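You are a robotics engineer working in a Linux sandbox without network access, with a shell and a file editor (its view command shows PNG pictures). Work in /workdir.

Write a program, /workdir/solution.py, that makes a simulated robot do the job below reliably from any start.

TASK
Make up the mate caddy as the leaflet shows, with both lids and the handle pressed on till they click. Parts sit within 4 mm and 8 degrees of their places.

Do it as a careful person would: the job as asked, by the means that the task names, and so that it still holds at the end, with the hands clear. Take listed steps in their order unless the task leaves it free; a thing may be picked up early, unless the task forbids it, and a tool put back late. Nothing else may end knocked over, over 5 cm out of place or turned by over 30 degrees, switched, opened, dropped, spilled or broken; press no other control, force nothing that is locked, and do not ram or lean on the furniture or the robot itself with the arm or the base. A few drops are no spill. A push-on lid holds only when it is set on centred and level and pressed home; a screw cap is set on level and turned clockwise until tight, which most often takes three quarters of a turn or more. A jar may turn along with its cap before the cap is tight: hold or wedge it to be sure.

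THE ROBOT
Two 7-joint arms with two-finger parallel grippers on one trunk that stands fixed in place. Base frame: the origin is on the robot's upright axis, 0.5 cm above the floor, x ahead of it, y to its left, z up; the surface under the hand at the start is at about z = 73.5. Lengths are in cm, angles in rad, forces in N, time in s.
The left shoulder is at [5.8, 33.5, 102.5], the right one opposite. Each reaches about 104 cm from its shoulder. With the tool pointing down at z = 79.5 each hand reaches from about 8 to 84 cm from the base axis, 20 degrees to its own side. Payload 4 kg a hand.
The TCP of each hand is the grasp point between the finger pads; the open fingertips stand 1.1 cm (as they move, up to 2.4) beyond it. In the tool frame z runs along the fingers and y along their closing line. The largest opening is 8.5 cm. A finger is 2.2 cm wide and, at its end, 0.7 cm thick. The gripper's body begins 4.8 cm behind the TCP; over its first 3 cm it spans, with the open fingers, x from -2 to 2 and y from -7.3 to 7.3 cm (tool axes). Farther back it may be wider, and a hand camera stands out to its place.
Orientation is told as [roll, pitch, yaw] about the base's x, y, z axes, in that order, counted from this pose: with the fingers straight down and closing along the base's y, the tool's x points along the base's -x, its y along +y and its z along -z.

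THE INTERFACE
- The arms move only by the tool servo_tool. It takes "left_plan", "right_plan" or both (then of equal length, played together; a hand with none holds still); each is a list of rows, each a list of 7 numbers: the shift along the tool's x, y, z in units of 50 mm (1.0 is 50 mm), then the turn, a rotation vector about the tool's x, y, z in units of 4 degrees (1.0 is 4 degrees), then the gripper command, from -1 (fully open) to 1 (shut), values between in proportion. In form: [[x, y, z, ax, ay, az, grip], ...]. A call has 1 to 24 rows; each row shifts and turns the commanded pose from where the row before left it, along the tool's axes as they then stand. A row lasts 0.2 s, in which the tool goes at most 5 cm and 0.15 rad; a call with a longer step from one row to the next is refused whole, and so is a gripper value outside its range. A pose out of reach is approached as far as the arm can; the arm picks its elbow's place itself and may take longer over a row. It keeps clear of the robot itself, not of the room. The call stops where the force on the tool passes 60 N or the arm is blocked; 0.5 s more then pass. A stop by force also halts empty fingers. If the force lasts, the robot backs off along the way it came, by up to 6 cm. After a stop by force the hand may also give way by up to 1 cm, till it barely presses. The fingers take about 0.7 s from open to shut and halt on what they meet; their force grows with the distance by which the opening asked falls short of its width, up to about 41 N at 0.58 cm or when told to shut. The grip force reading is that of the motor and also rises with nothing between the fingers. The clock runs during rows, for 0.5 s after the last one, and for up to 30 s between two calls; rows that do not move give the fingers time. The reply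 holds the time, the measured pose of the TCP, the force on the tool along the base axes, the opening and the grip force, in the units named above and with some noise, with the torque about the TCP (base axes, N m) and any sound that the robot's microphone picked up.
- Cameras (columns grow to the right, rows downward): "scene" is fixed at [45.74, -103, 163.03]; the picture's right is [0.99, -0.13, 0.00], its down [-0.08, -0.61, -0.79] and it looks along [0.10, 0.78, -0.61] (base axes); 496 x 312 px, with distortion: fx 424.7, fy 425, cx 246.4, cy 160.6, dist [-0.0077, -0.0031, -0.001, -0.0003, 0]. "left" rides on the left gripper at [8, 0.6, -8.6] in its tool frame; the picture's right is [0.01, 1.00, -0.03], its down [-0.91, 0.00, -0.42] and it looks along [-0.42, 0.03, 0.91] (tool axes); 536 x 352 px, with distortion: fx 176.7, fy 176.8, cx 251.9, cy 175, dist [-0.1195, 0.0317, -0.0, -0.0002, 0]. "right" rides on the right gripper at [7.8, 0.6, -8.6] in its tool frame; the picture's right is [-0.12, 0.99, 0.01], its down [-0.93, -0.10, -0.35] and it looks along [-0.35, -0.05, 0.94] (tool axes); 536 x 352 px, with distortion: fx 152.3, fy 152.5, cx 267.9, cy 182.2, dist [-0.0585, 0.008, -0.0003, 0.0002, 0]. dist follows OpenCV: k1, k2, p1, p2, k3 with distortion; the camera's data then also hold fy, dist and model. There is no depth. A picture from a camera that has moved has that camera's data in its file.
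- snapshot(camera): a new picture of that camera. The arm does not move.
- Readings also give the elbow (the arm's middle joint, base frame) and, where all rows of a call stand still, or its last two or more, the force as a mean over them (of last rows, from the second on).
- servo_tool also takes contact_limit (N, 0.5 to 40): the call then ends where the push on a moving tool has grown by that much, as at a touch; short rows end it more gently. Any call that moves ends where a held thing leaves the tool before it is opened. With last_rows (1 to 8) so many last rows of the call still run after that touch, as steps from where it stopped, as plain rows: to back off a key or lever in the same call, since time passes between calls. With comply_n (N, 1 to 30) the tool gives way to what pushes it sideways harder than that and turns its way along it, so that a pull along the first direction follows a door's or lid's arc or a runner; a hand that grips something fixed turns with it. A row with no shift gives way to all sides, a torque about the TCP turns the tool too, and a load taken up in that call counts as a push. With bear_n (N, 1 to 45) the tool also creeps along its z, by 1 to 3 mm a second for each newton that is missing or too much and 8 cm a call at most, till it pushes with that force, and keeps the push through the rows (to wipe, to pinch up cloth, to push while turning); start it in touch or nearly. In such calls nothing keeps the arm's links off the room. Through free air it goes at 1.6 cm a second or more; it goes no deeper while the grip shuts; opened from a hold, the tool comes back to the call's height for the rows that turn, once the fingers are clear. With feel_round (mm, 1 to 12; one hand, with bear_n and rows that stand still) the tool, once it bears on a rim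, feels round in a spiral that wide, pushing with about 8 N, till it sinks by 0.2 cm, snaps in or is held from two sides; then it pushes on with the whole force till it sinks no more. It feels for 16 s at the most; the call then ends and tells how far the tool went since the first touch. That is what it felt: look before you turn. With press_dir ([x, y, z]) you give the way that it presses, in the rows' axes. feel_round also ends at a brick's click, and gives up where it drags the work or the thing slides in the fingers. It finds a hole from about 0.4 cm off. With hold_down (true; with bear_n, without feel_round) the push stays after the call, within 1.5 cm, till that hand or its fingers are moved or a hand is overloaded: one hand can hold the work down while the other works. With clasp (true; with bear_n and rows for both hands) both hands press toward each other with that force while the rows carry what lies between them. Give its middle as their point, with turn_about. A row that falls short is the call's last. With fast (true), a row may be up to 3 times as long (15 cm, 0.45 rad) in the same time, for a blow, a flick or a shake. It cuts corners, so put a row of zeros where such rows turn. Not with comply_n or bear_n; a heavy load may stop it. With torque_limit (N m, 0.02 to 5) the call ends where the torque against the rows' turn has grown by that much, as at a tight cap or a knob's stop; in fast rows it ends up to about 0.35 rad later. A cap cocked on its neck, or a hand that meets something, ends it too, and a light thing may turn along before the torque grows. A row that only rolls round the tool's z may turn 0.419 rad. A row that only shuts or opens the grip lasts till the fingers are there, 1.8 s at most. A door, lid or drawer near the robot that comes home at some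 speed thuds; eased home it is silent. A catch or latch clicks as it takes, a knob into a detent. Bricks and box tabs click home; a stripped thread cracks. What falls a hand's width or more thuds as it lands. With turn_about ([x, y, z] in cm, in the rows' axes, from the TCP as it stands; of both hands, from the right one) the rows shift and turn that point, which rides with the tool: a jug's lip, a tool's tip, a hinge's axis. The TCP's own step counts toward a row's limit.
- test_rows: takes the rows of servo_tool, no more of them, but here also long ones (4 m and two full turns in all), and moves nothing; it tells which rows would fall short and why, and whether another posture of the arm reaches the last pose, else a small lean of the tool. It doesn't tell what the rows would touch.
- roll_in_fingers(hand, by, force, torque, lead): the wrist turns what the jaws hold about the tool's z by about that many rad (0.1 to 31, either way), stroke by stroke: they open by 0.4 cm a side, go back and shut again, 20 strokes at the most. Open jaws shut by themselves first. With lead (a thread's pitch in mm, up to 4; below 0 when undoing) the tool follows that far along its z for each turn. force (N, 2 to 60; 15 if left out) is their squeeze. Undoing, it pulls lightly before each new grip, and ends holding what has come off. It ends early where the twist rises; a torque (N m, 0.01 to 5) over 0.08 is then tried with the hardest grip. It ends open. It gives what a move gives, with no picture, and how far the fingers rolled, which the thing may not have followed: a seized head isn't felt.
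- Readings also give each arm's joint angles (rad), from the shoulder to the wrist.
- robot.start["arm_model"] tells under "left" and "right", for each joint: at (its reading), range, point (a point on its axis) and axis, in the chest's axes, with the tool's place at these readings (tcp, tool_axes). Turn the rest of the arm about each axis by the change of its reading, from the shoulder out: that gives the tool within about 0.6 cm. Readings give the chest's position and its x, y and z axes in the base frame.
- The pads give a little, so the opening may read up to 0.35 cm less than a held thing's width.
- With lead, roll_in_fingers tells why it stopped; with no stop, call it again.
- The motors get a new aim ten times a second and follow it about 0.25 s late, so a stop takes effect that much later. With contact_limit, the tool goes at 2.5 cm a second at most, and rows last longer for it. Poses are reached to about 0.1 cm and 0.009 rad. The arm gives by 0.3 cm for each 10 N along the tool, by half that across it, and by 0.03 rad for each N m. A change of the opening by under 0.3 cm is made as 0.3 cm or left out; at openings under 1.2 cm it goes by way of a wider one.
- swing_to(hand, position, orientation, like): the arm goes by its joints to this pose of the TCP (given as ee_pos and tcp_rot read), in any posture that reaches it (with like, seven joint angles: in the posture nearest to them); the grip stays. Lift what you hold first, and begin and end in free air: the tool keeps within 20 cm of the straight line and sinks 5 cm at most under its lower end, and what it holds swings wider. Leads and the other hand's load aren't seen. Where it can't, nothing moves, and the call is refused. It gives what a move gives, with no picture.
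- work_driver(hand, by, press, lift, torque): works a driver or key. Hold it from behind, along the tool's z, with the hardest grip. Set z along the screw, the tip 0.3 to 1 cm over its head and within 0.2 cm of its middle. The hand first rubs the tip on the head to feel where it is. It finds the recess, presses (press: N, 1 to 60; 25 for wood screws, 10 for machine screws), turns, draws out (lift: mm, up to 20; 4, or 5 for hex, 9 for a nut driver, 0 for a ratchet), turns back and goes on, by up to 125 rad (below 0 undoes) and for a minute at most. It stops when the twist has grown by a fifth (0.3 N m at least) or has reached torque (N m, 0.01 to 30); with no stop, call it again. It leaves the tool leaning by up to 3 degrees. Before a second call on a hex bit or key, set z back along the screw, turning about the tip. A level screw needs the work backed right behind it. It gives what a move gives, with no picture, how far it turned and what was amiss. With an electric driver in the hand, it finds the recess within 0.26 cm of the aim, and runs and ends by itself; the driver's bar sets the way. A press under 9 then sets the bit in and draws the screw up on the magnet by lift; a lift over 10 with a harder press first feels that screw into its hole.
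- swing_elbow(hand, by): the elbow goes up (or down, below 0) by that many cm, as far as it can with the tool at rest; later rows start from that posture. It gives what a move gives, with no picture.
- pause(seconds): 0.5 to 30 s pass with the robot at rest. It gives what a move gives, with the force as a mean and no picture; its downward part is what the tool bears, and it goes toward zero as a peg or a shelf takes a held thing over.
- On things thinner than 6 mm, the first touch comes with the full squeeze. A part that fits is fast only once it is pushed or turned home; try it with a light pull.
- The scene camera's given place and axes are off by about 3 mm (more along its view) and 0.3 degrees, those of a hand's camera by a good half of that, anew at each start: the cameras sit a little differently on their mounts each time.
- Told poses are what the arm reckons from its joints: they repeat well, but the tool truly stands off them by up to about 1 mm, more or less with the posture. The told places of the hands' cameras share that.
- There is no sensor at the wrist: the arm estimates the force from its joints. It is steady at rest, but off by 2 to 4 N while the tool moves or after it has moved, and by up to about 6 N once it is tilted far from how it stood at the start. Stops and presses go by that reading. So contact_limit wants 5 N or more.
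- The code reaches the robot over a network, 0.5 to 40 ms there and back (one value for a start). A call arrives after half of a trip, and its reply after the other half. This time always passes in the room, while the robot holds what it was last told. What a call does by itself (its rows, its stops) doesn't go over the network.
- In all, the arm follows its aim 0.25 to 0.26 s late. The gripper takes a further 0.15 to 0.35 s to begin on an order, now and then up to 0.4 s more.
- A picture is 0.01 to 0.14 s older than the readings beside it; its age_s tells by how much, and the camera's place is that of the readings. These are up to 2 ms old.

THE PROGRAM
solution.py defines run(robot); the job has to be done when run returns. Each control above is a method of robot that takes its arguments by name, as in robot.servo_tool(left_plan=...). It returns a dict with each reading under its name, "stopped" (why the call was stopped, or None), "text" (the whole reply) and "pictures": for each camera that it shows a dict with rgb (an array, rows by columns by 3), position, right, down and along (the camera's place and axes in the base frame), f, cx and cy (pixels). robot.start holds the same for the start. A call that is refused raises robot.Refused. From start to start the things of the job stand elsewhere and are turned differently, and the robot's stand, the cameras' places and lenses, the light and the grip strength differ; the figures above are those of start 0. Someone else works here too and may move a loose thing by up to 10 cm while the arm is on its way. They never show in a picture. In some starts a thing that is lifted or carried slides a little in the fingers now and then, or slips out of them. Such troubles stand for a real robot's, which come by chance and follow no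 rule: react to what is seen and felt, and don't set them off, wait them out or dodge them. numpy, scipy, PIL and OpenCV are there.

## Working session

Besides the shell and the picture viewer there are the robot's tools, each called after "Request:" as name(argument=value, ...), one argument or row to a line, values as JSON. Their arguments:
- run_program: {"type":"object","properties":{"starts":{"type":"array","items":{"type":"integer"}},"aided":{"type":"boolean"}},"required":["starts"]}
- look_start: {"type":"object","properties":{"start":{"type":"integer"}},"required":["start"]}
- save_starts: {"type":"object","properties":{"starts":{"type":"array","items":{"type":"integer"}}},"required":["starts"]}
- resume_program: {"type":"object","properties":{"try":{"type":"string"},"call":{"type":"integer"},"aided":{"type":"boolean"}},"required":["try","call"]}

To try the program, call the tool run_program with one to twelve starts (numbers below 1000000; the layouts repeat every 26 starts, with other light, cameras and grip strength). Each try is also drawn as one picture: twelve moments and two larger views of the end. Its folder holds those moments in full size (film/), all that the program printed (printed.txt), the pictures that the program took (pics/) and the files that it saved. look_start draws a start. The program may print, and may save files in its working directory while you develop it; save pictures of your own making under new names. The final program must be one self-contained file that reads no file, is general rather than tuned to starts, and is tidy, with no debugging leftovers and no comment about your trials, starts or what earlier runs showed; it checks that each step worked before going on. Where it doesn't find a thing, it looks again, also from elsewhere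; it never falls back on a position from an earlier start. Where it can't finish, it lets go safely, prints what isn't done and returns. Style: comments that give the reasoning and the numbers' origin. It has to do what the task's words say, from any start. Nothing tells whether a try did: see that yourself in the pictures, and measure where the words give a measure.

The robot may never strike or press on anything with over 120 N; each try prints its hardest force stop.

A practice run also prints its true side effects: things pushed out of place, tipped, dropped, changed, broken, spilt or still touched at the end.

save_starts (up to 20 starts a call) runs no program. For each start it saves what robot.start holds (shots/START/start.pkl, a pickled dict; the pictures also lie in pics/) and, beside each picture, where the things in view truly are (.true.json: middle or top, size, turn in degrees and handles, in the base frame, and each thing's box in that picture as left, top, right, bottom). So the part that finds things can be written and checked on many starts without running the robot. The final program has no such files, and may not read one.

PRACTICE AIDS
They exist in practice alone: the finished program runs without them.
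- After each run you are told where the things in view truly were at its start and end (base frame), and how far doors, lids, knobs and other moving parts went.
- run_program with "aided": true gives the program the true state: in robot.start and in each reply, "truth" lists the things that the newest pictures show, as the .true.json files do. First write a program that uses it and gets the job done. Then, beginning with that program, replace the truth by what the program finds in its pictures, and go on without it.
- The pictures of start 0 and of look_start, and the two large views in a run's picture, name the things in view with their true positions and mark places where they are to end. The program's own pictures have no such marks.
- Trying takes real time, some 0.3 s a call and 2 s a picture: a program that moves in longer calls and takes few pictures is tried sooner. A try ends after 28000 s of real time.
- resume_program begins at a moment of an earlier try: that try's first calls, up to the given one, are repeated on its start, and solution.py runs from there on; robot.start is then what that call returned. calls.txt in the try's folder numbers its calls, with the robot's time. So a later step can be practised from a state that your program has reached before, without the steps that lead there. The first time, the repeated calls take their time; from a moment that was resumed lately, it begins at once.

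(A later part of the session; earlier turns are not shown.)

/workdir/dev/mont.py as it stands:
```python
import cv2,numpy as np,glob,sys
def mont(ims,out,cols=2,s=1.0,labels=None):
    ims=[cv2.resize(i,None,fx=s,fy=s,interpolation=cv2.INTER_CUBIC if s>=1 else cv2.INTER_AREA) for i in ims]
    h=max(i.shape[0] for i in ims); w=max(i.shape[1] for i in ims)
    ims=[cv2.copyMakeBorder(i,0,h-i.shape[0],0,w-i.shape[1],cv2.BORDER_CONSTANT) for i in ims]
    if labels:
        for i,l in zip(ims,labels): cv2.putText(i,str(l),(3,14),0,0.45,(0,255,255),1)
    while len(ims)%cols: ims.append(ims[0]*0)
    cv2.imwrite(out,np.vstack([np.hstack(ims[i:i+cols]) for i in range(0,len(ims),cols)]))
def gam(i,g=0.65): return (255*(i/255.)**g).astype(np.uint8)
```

View /workdir/v/m0.png

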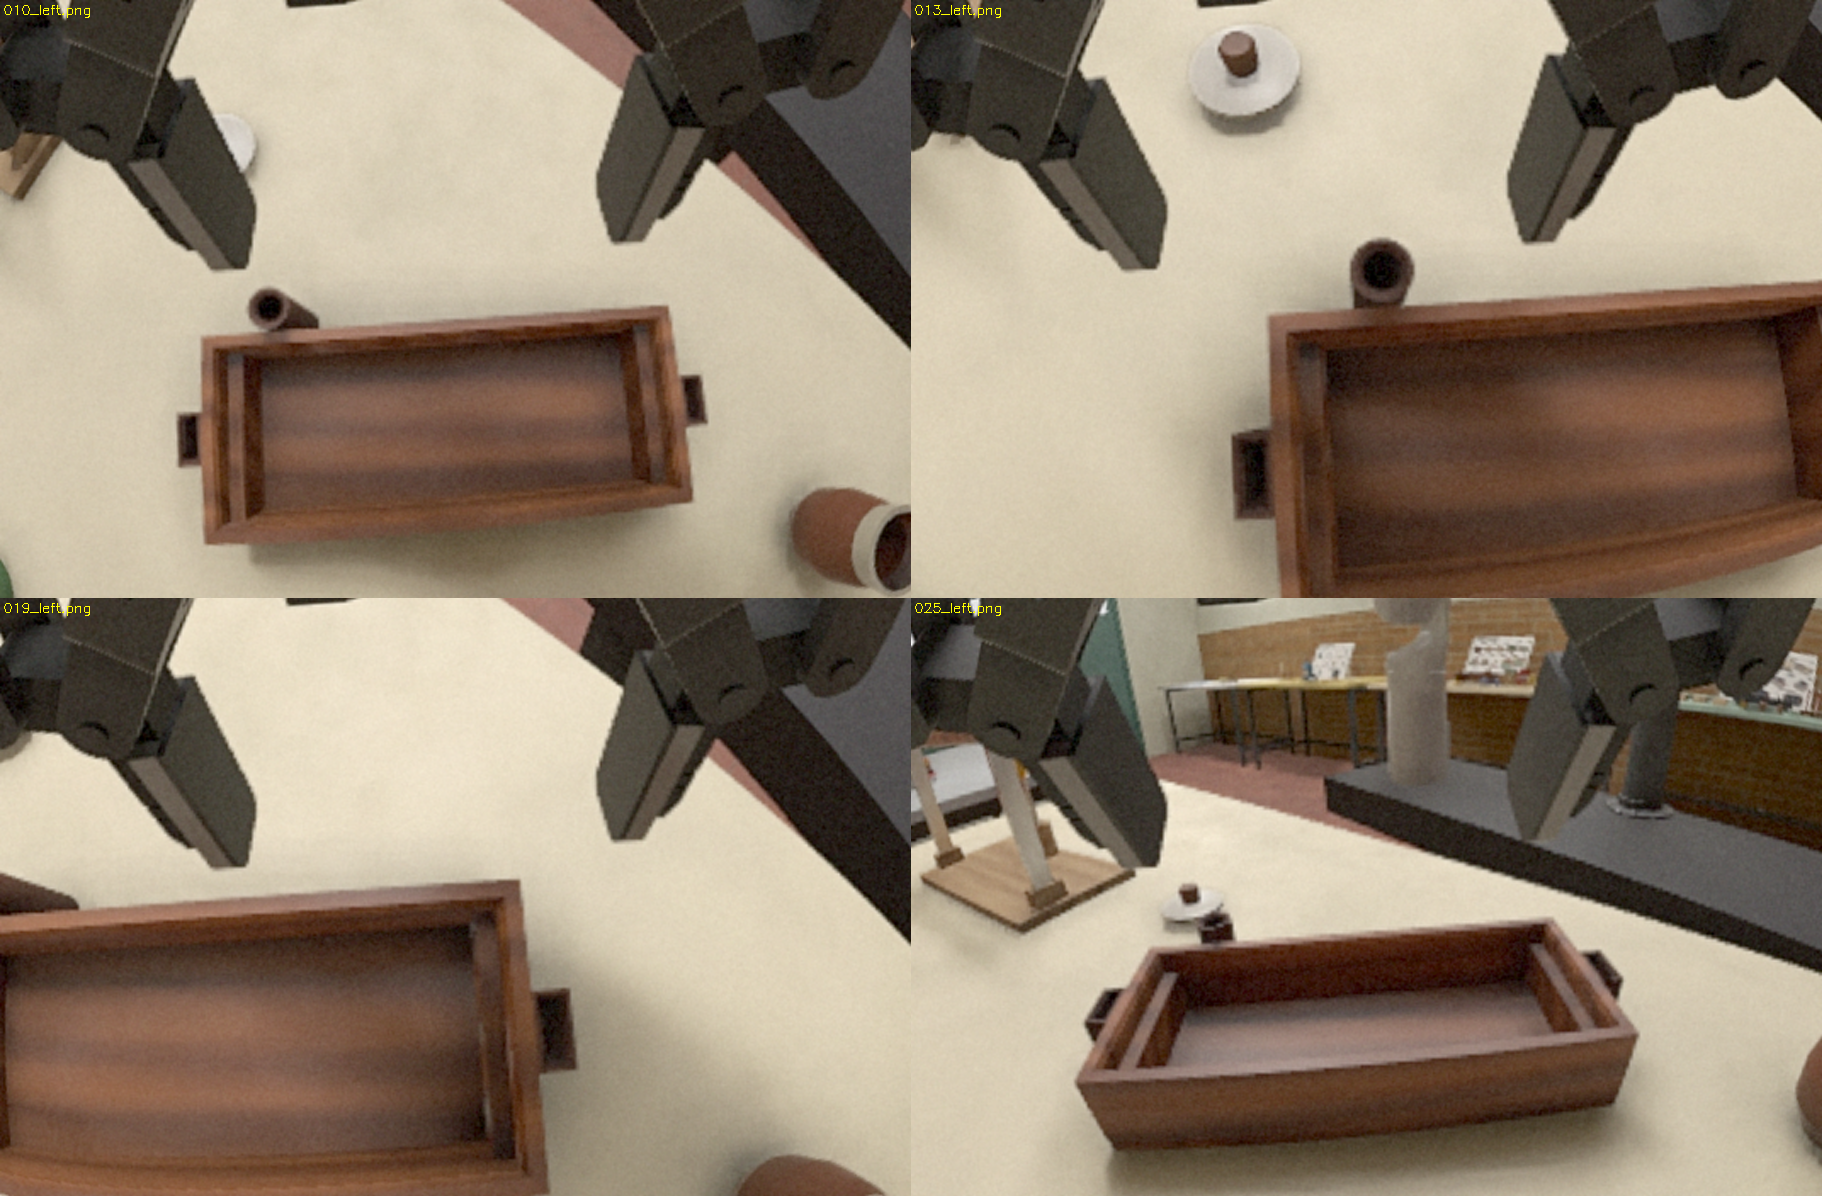

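View /workdir/v/m1.png

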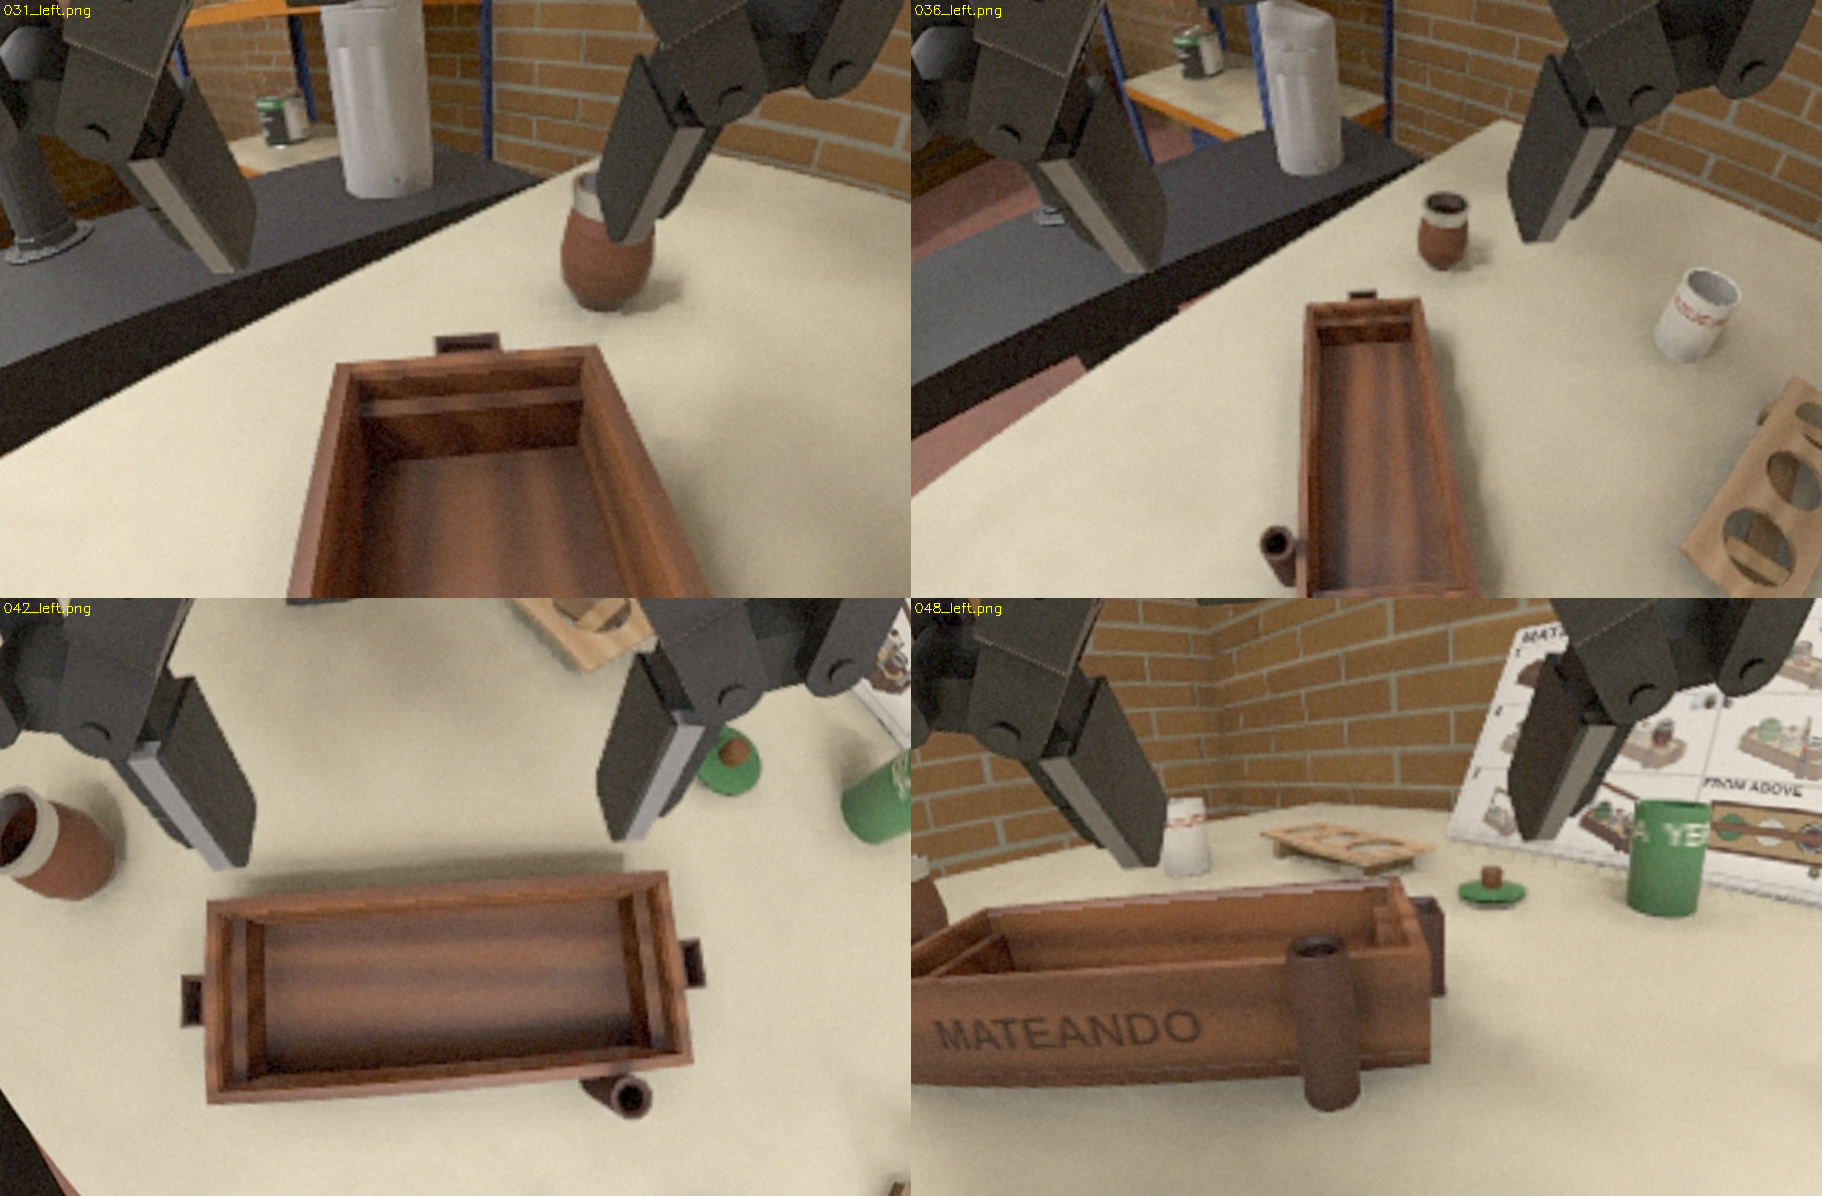

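View /workdir/v/m2.png

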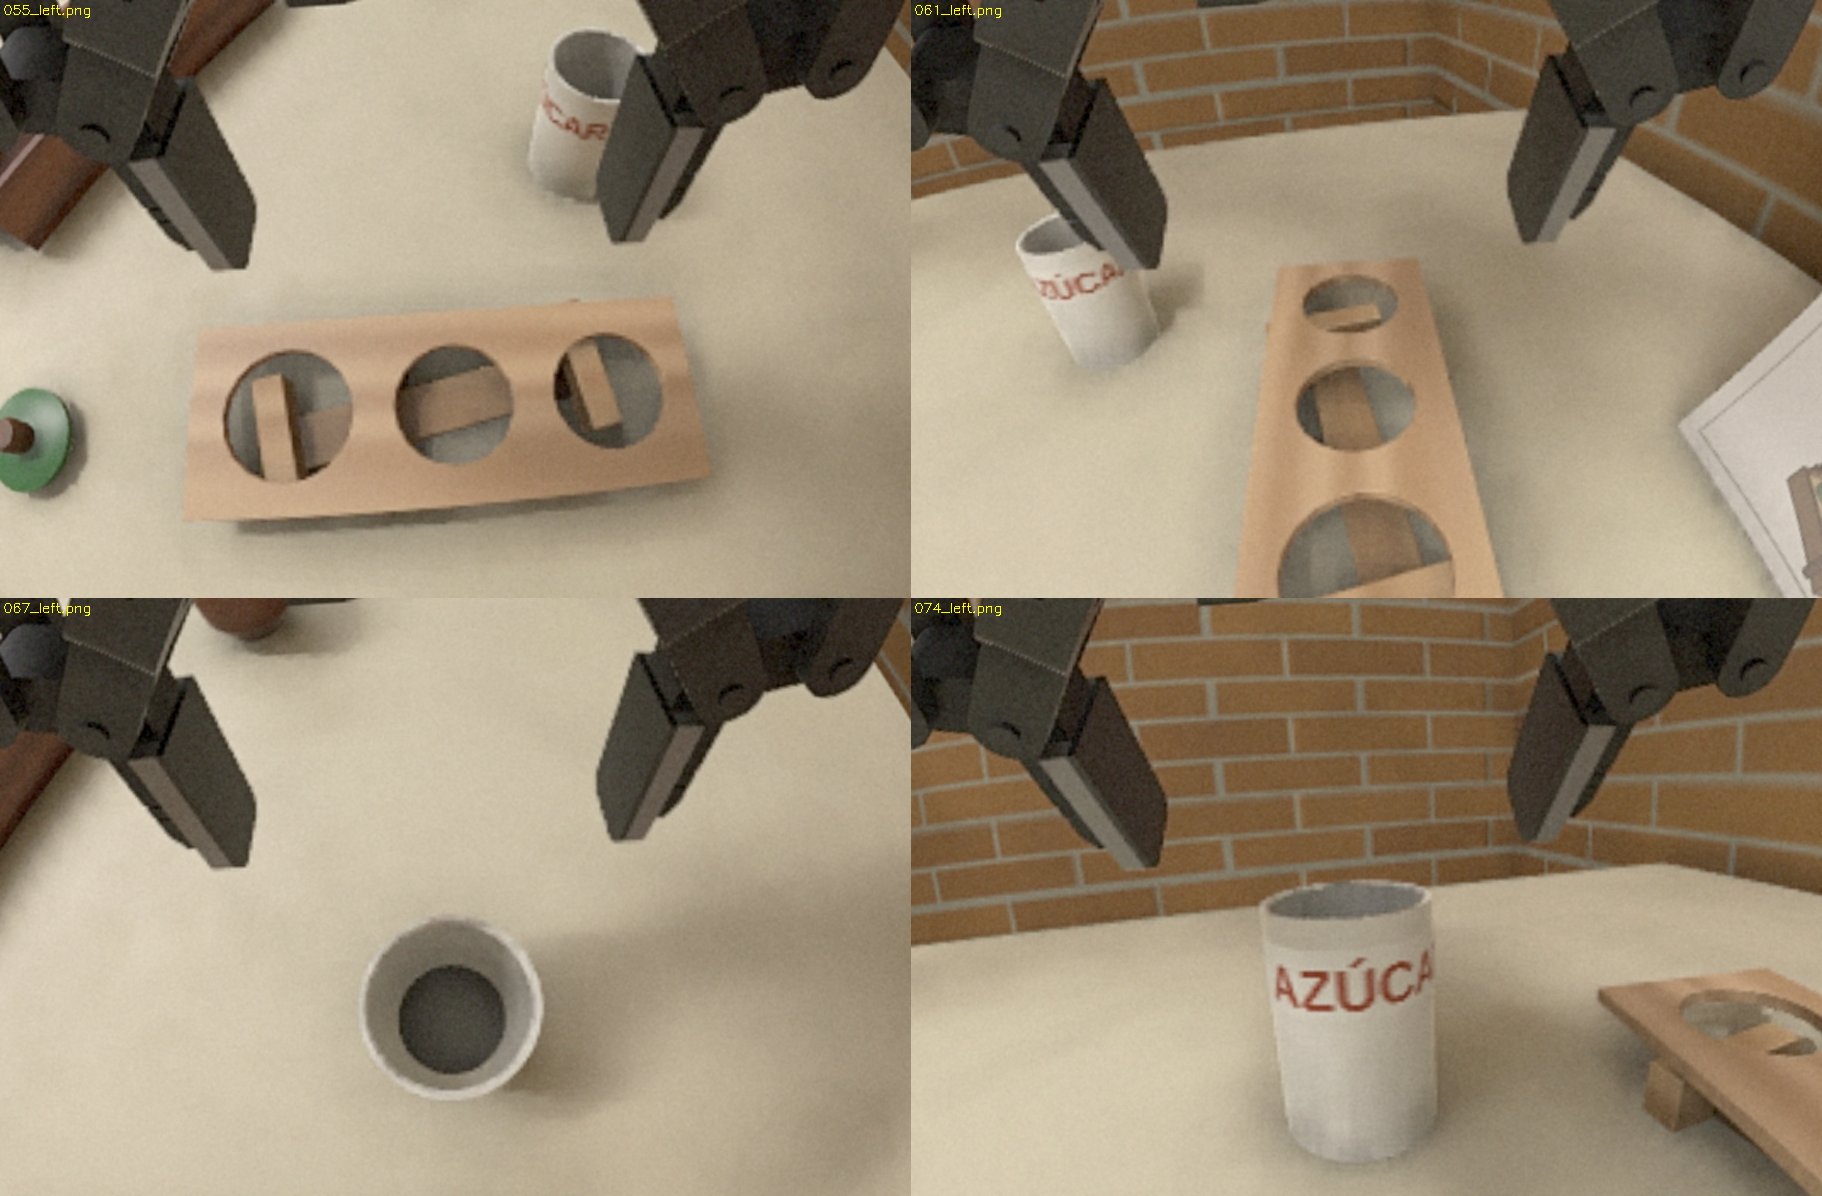

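View /workdir/v/m3.png

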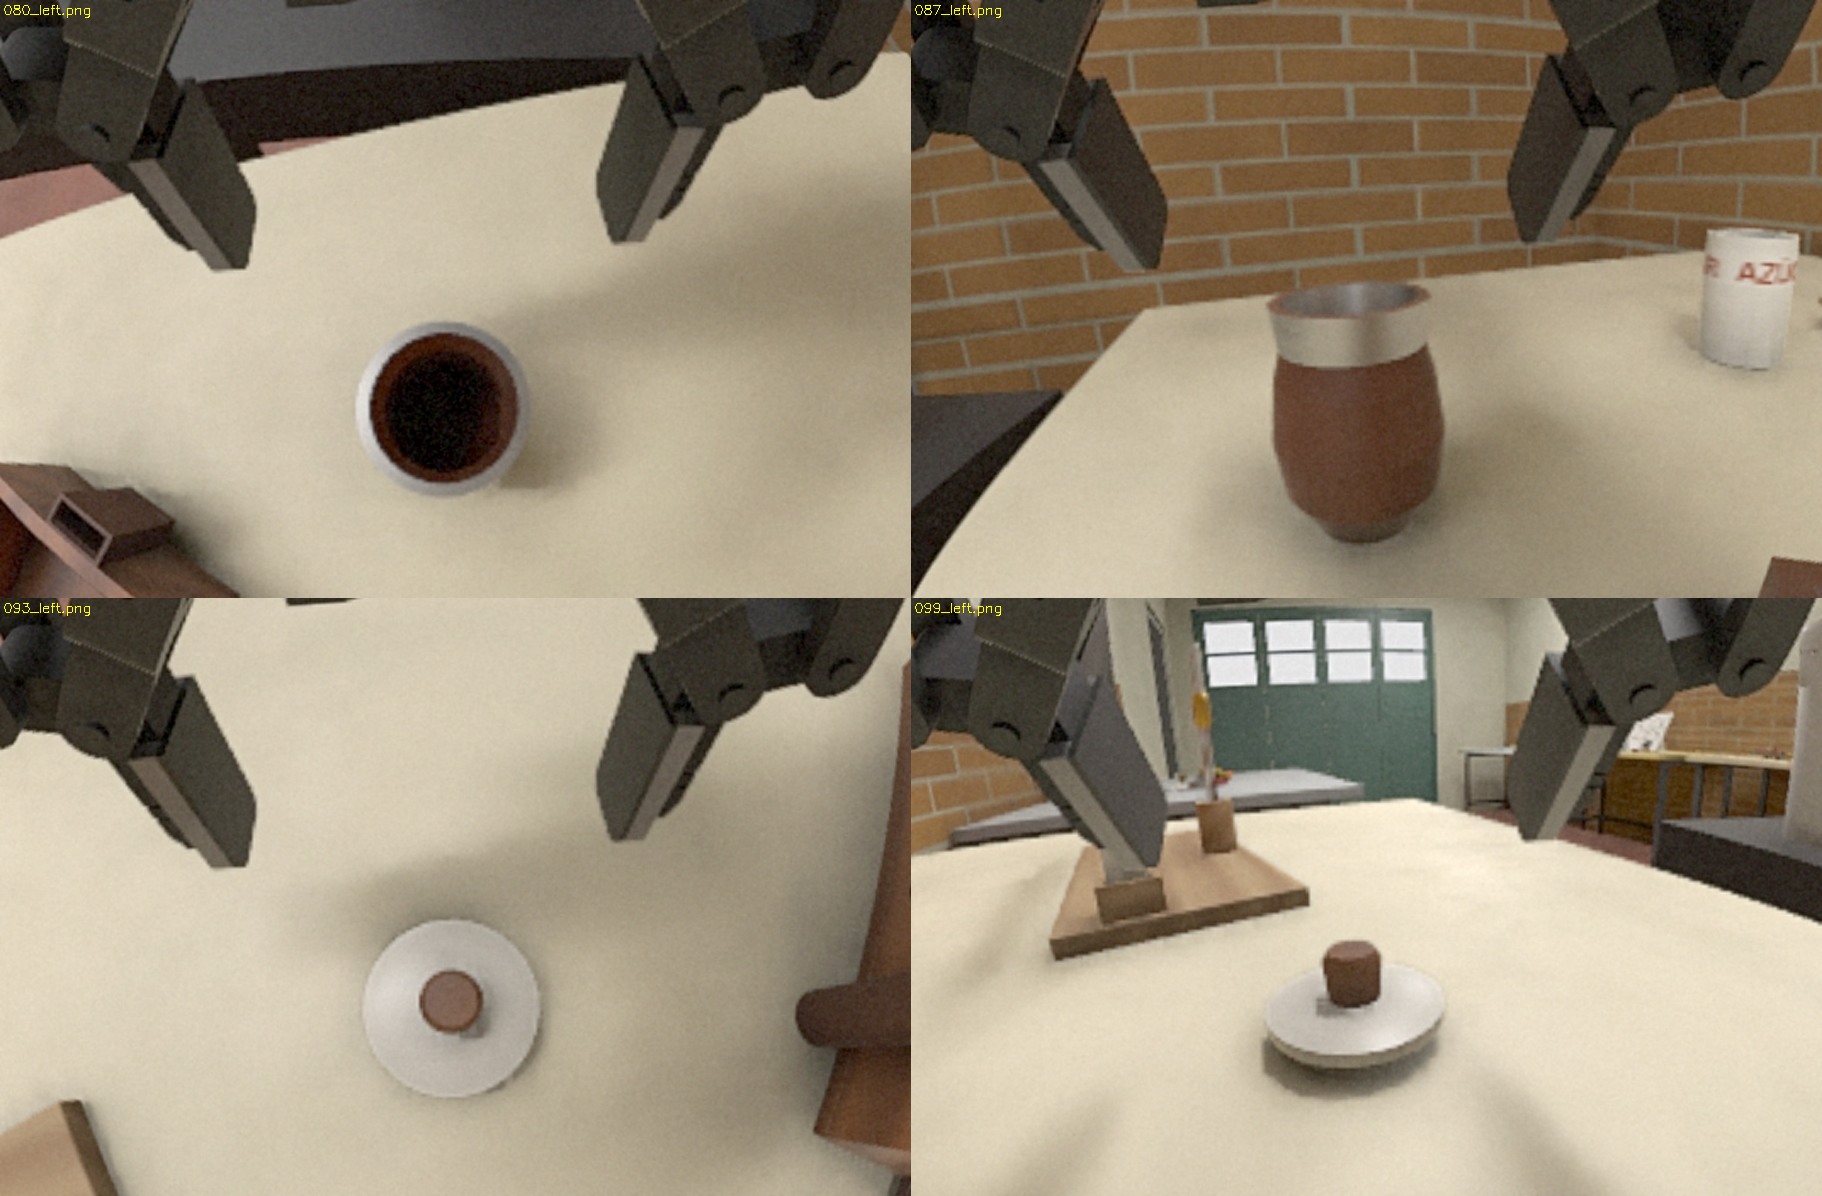

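View /workdir/v/m4.png

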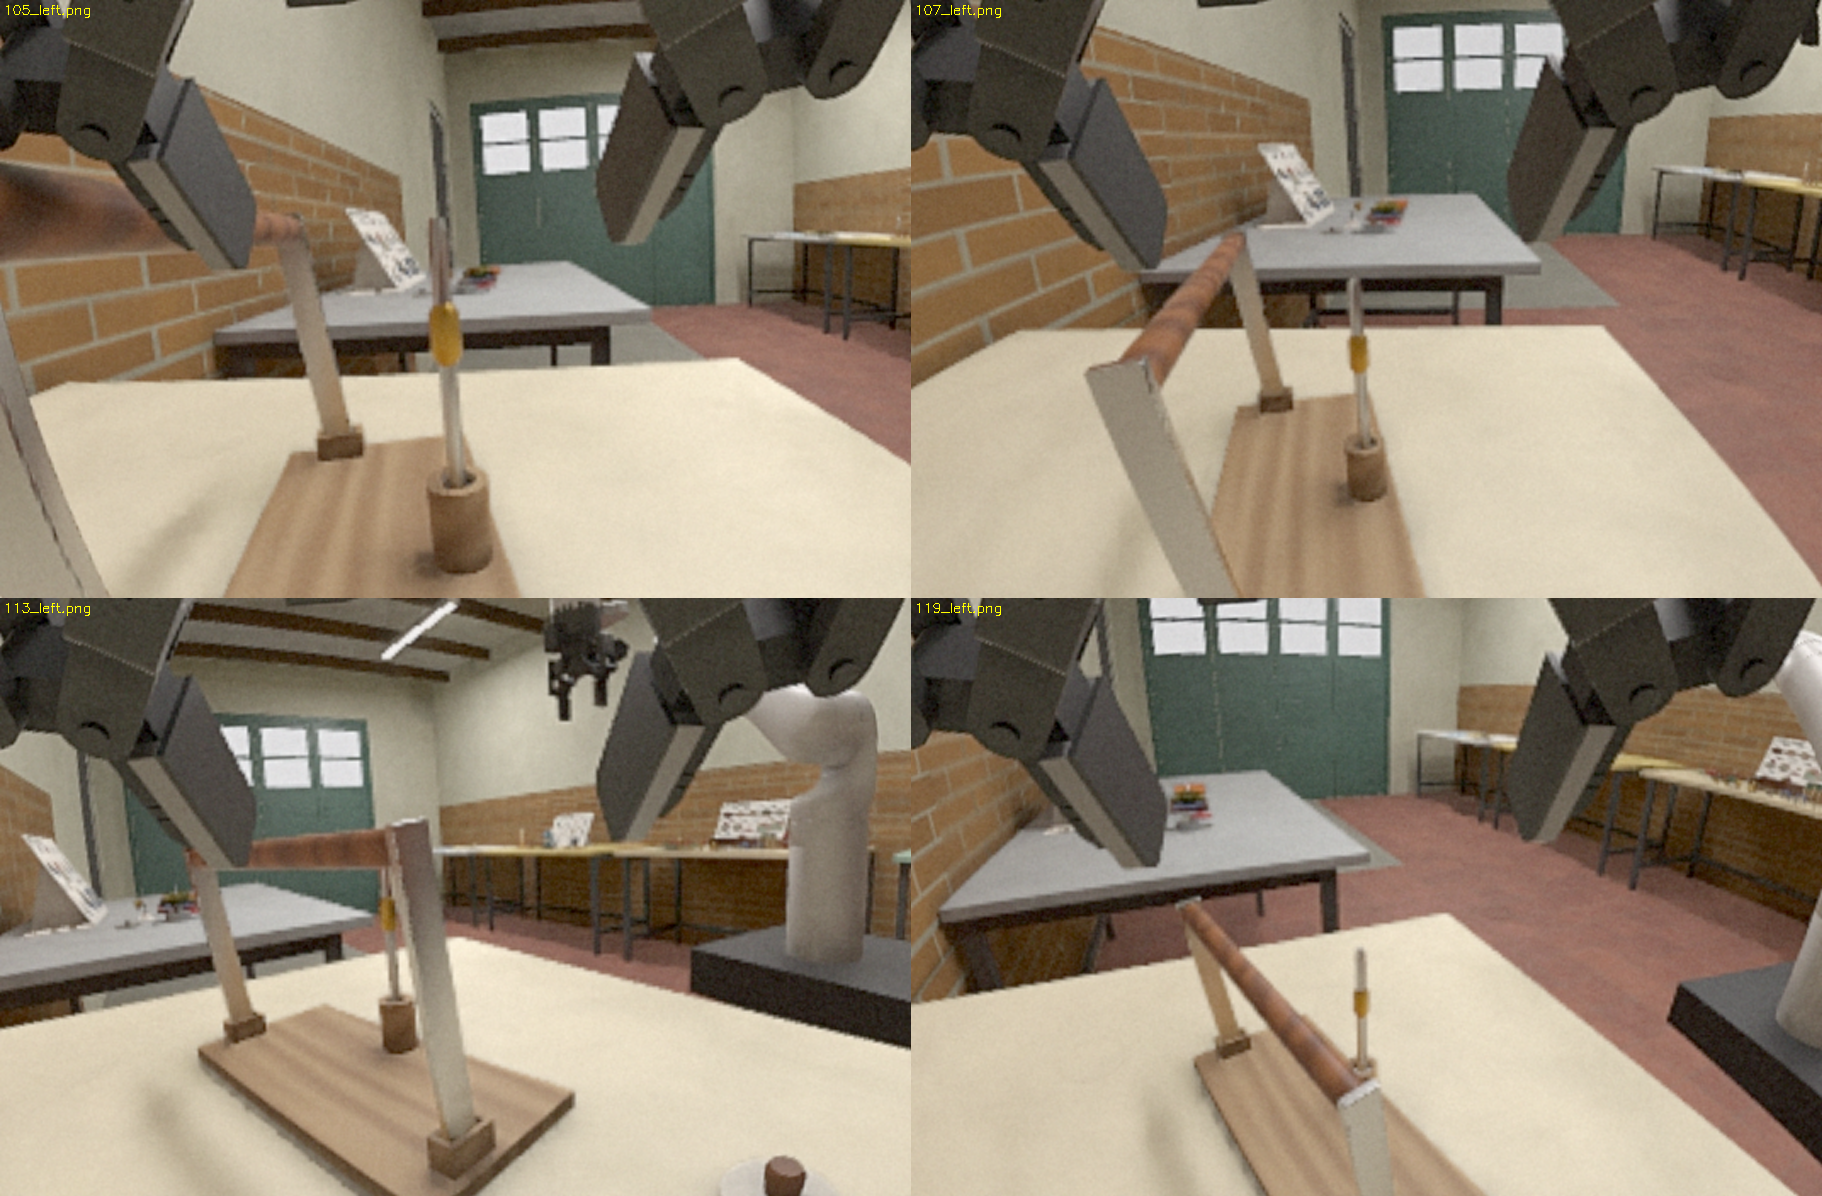

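View /workdir/v/m5.png

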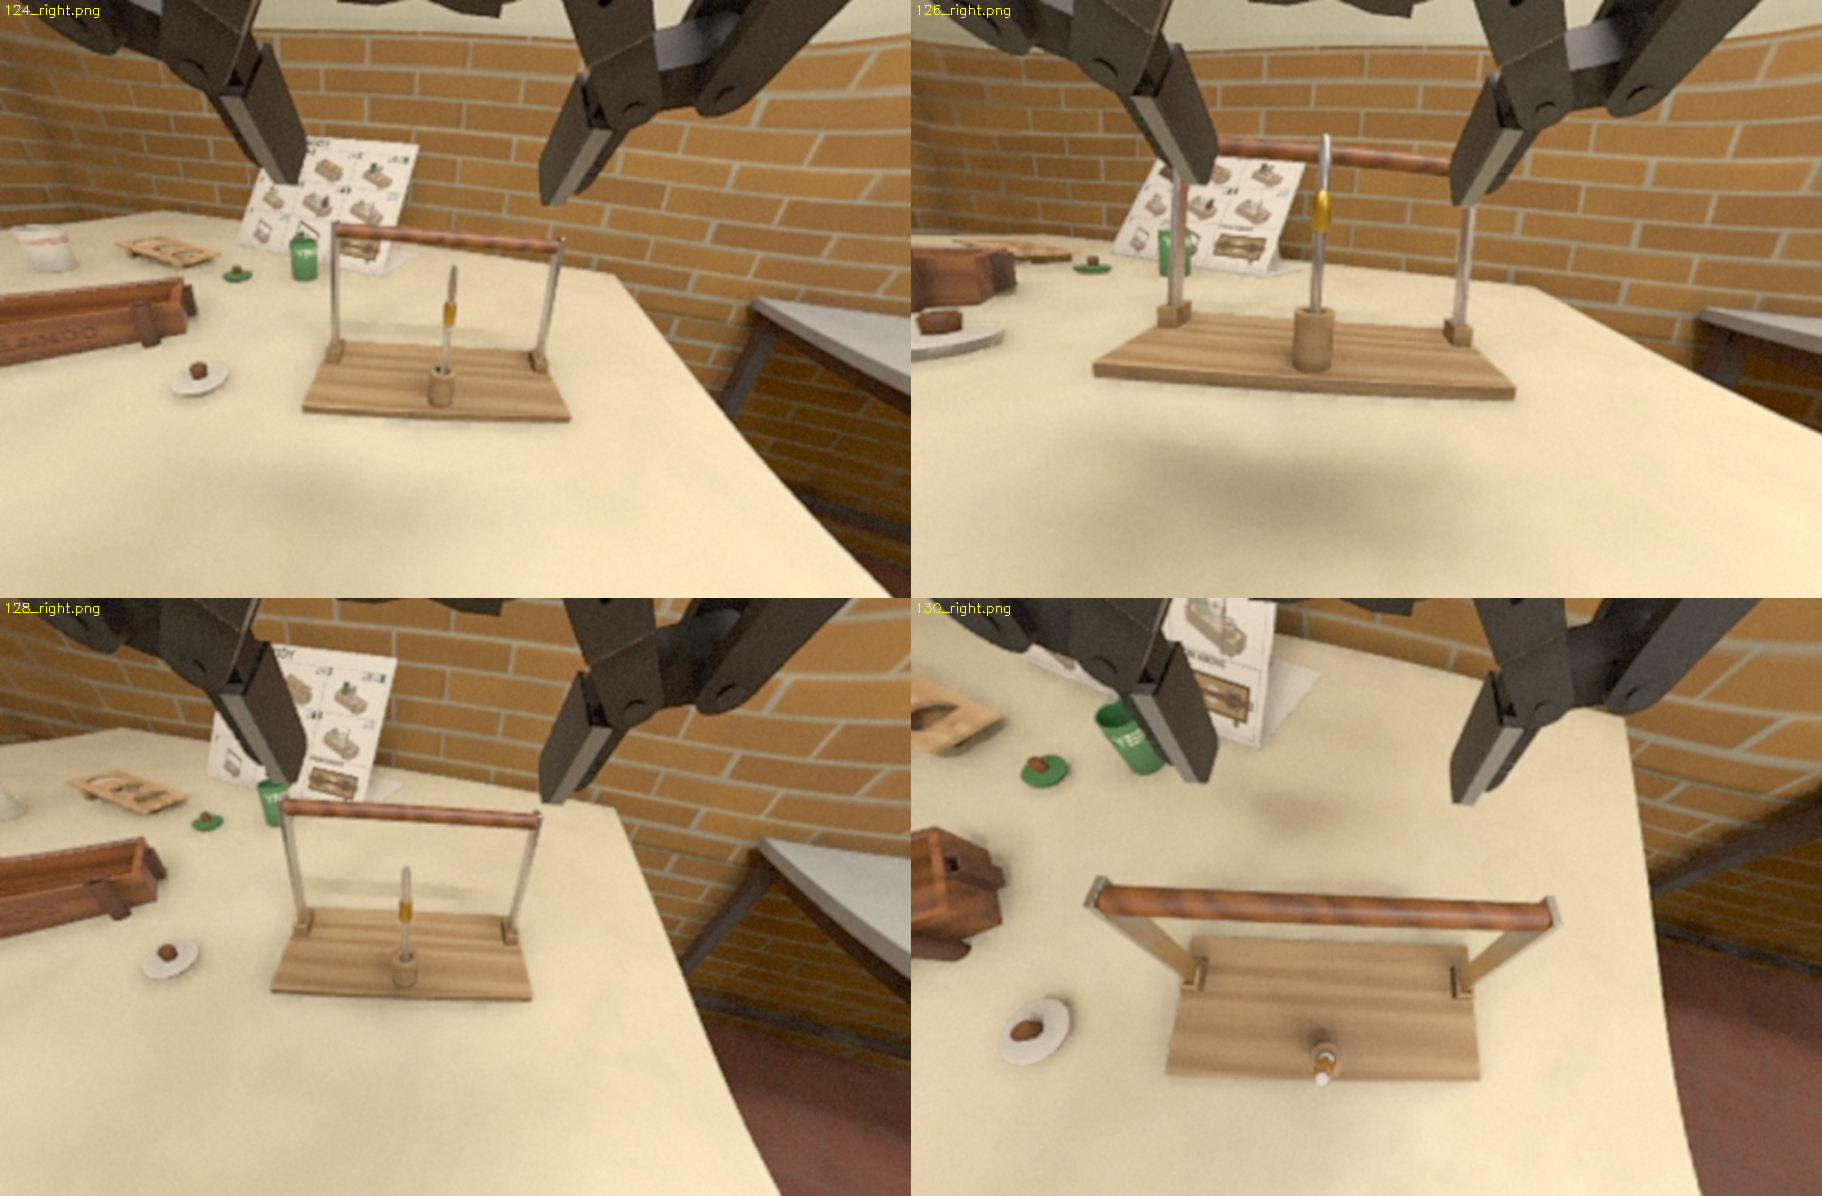

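```bash
cd /workdir/dev; cat > util.py <<'EOF'
import numpy as np, cv2, json, glob, pickle
from mont import *
def loadpic(f):
    p=json.load(open(f[:-4]+'.json')); p['rgb']=cv2.imread(f)[:,:,::-1].copy()
    for k in ('position','right','down','along','dist'): p[k]=np.array(p[k],float)
    return p
def truth(s):
    T={}
    for c in ['scene','left','right']:
        for t in json.load(open(f'/workdir/shots/{s}/pics/000_{c}.true.json'))['things']: T[t['name']]=t
    return T
def proj(p,P):
    q=(P-p['position'])@np.c_[p['right'],p['down'],p['along']]
    x=q[...,0]/q[...,2]; y=q[...,1]/q[...,2]; r=x*x+y*y; k1,k2,p1,p2,k3=p['dist']
    g=1+r*(k1+r*(k2+r*k3))
    return np.stack([p['f']*(x*g+2*p1*x*y+p2*(r+2*x*x))+p['cx'],p['fy']*(y*g+p1*(r+2*y*y)+2*p2*x*y)+p['cy']],-1)
def ortho(p,o,ex,ey,w,h,res,grid=True):
    u,v=np.meshgrid(np.arange(-w,w,1/res),np.arange(h,-h,-1/res))
    m=proj(p,o+u[...,None]*ex+v[...,None]*ey).astype(np.float32)
    im=gam(cv2.remap(p['rgb'][:,:,::-1],m[...,0],m[...,1],cv2.INTER_CUBIC))
    if grid:
        for a in range(-int(w),int(w)+1):
            for b in range(-int(h),int(h)+1):
                cv2.circle(im,(int((a+w)*res),int((h-b)*res)),2 if a%5==0 and b%5==0 else 1,(255,255,0) if a%5 and b%5 else (255,0,0),-1)
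    return im
EOF
python3 -c "
from util import *
S=[truth(s) for s in range(26)]
L=np.array([(t['mate caddy box']['size'][0]+t['caddy handle']['size'][0]+t['well plate']['size'][0]) for t in S]); L=L/np.mean(L/np.array([t['caddy handle']['size'][2]/17 for t in S]))
print(np.round(L,3))
for n in list(S[3]):
    ok=[i for i in range(26) if n in S[i]]
    z=np.array([S[i][n]['size'] for i in ok])/L[ok,None]; print(n,z.mean(0).round(3),z.std(0).round(3))
T=S[8]; b=T['mate caddy box']; a=np.radians(b['yaw']); s=L[8]
ex=np.array([np.cos(a),np.sin(a),0]); ey=np.array([-np.sin(a),np.cos(a),0])
R='../runs/006_start8/pics/'
o=np.array([*b['centre'][:2],b['foot_top_z'][1]])+ey*1.1*s
ims=[ortho(loadpic(R+f),o,ex*s,ey*s,15,8,30) for f in ('010_left.png','042_left.png')]
b=T['well plate']; ims.append(ortho(loadpic(R+'055_left.png'),np.array([*b['centre'][:2],b['foot_top_z'][1]]),np.array([0,-1,0])*s,np.array([1,0,0])*s,15,8,30))
sub=[]
for n,f in (('mate gourd','087_left.png'),('sugar tin lid','099_left.png'),('yerba tin lid','048_left.png'),('bombilla','105_left.png')):
    p=loadpic(R+f); b=T[n]; o=np.array([*b['centre'][:2],b['foot_top_z'][0]+(10 if n=='bombilla' else 5)*s]); d=o-p['position']; e=np.cross(d,[0,0,1]); e/=np.linalg.norm(e)
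    sub.append(ortho(p,o,e*s,np.array([0,0,s]),3.7,8,30))
ims.append(np.hstack(sub))
mont(ims,'../v/a.png',2)
"
```

```text
[0.952 1.044 1.027 0.949 0.967 0.928 0.939 1.067 0.946 1.023 0.996 1.003
 0.989 0.985 0.924 1.061 0.924 0.977 1.064 0.977 0.949 1.03  0.946 1.
 0.924 0.963]
mate caddy box [27.613 12.496  6.003] [0.022 0.036 0.029]
well plate [23.066  8.66   0.612] [0.023 0.029 0.027]
yerba tin [5.193 5.193 7.796] [0.026 0.026 0.024]
sugar tin [5.193 5.193 7.796] [0.026 0.026 0.024]
mate gourd [5.737 5.737 7.796] [0.028 0.028 0.024]
bombilla [ 1.299  1.299 15.501] [0.027 0.027 0.032]
yerba tin lid [5.397 5.397 2.81 ] [0.026 0.026 0.028]
sugar tin lid [5.397 5.397 2.81 ] [0.026 0.026 0.028]
caddy handle [26.706  2.    17.   ] [0.023 0.032 0.03 ]
parts board [29.01  12.993  5.197] [0.033 0.023 0.025]
ribbed rest [16.239  6.338  1.85 ] [1.258 0.506 0.088]
```

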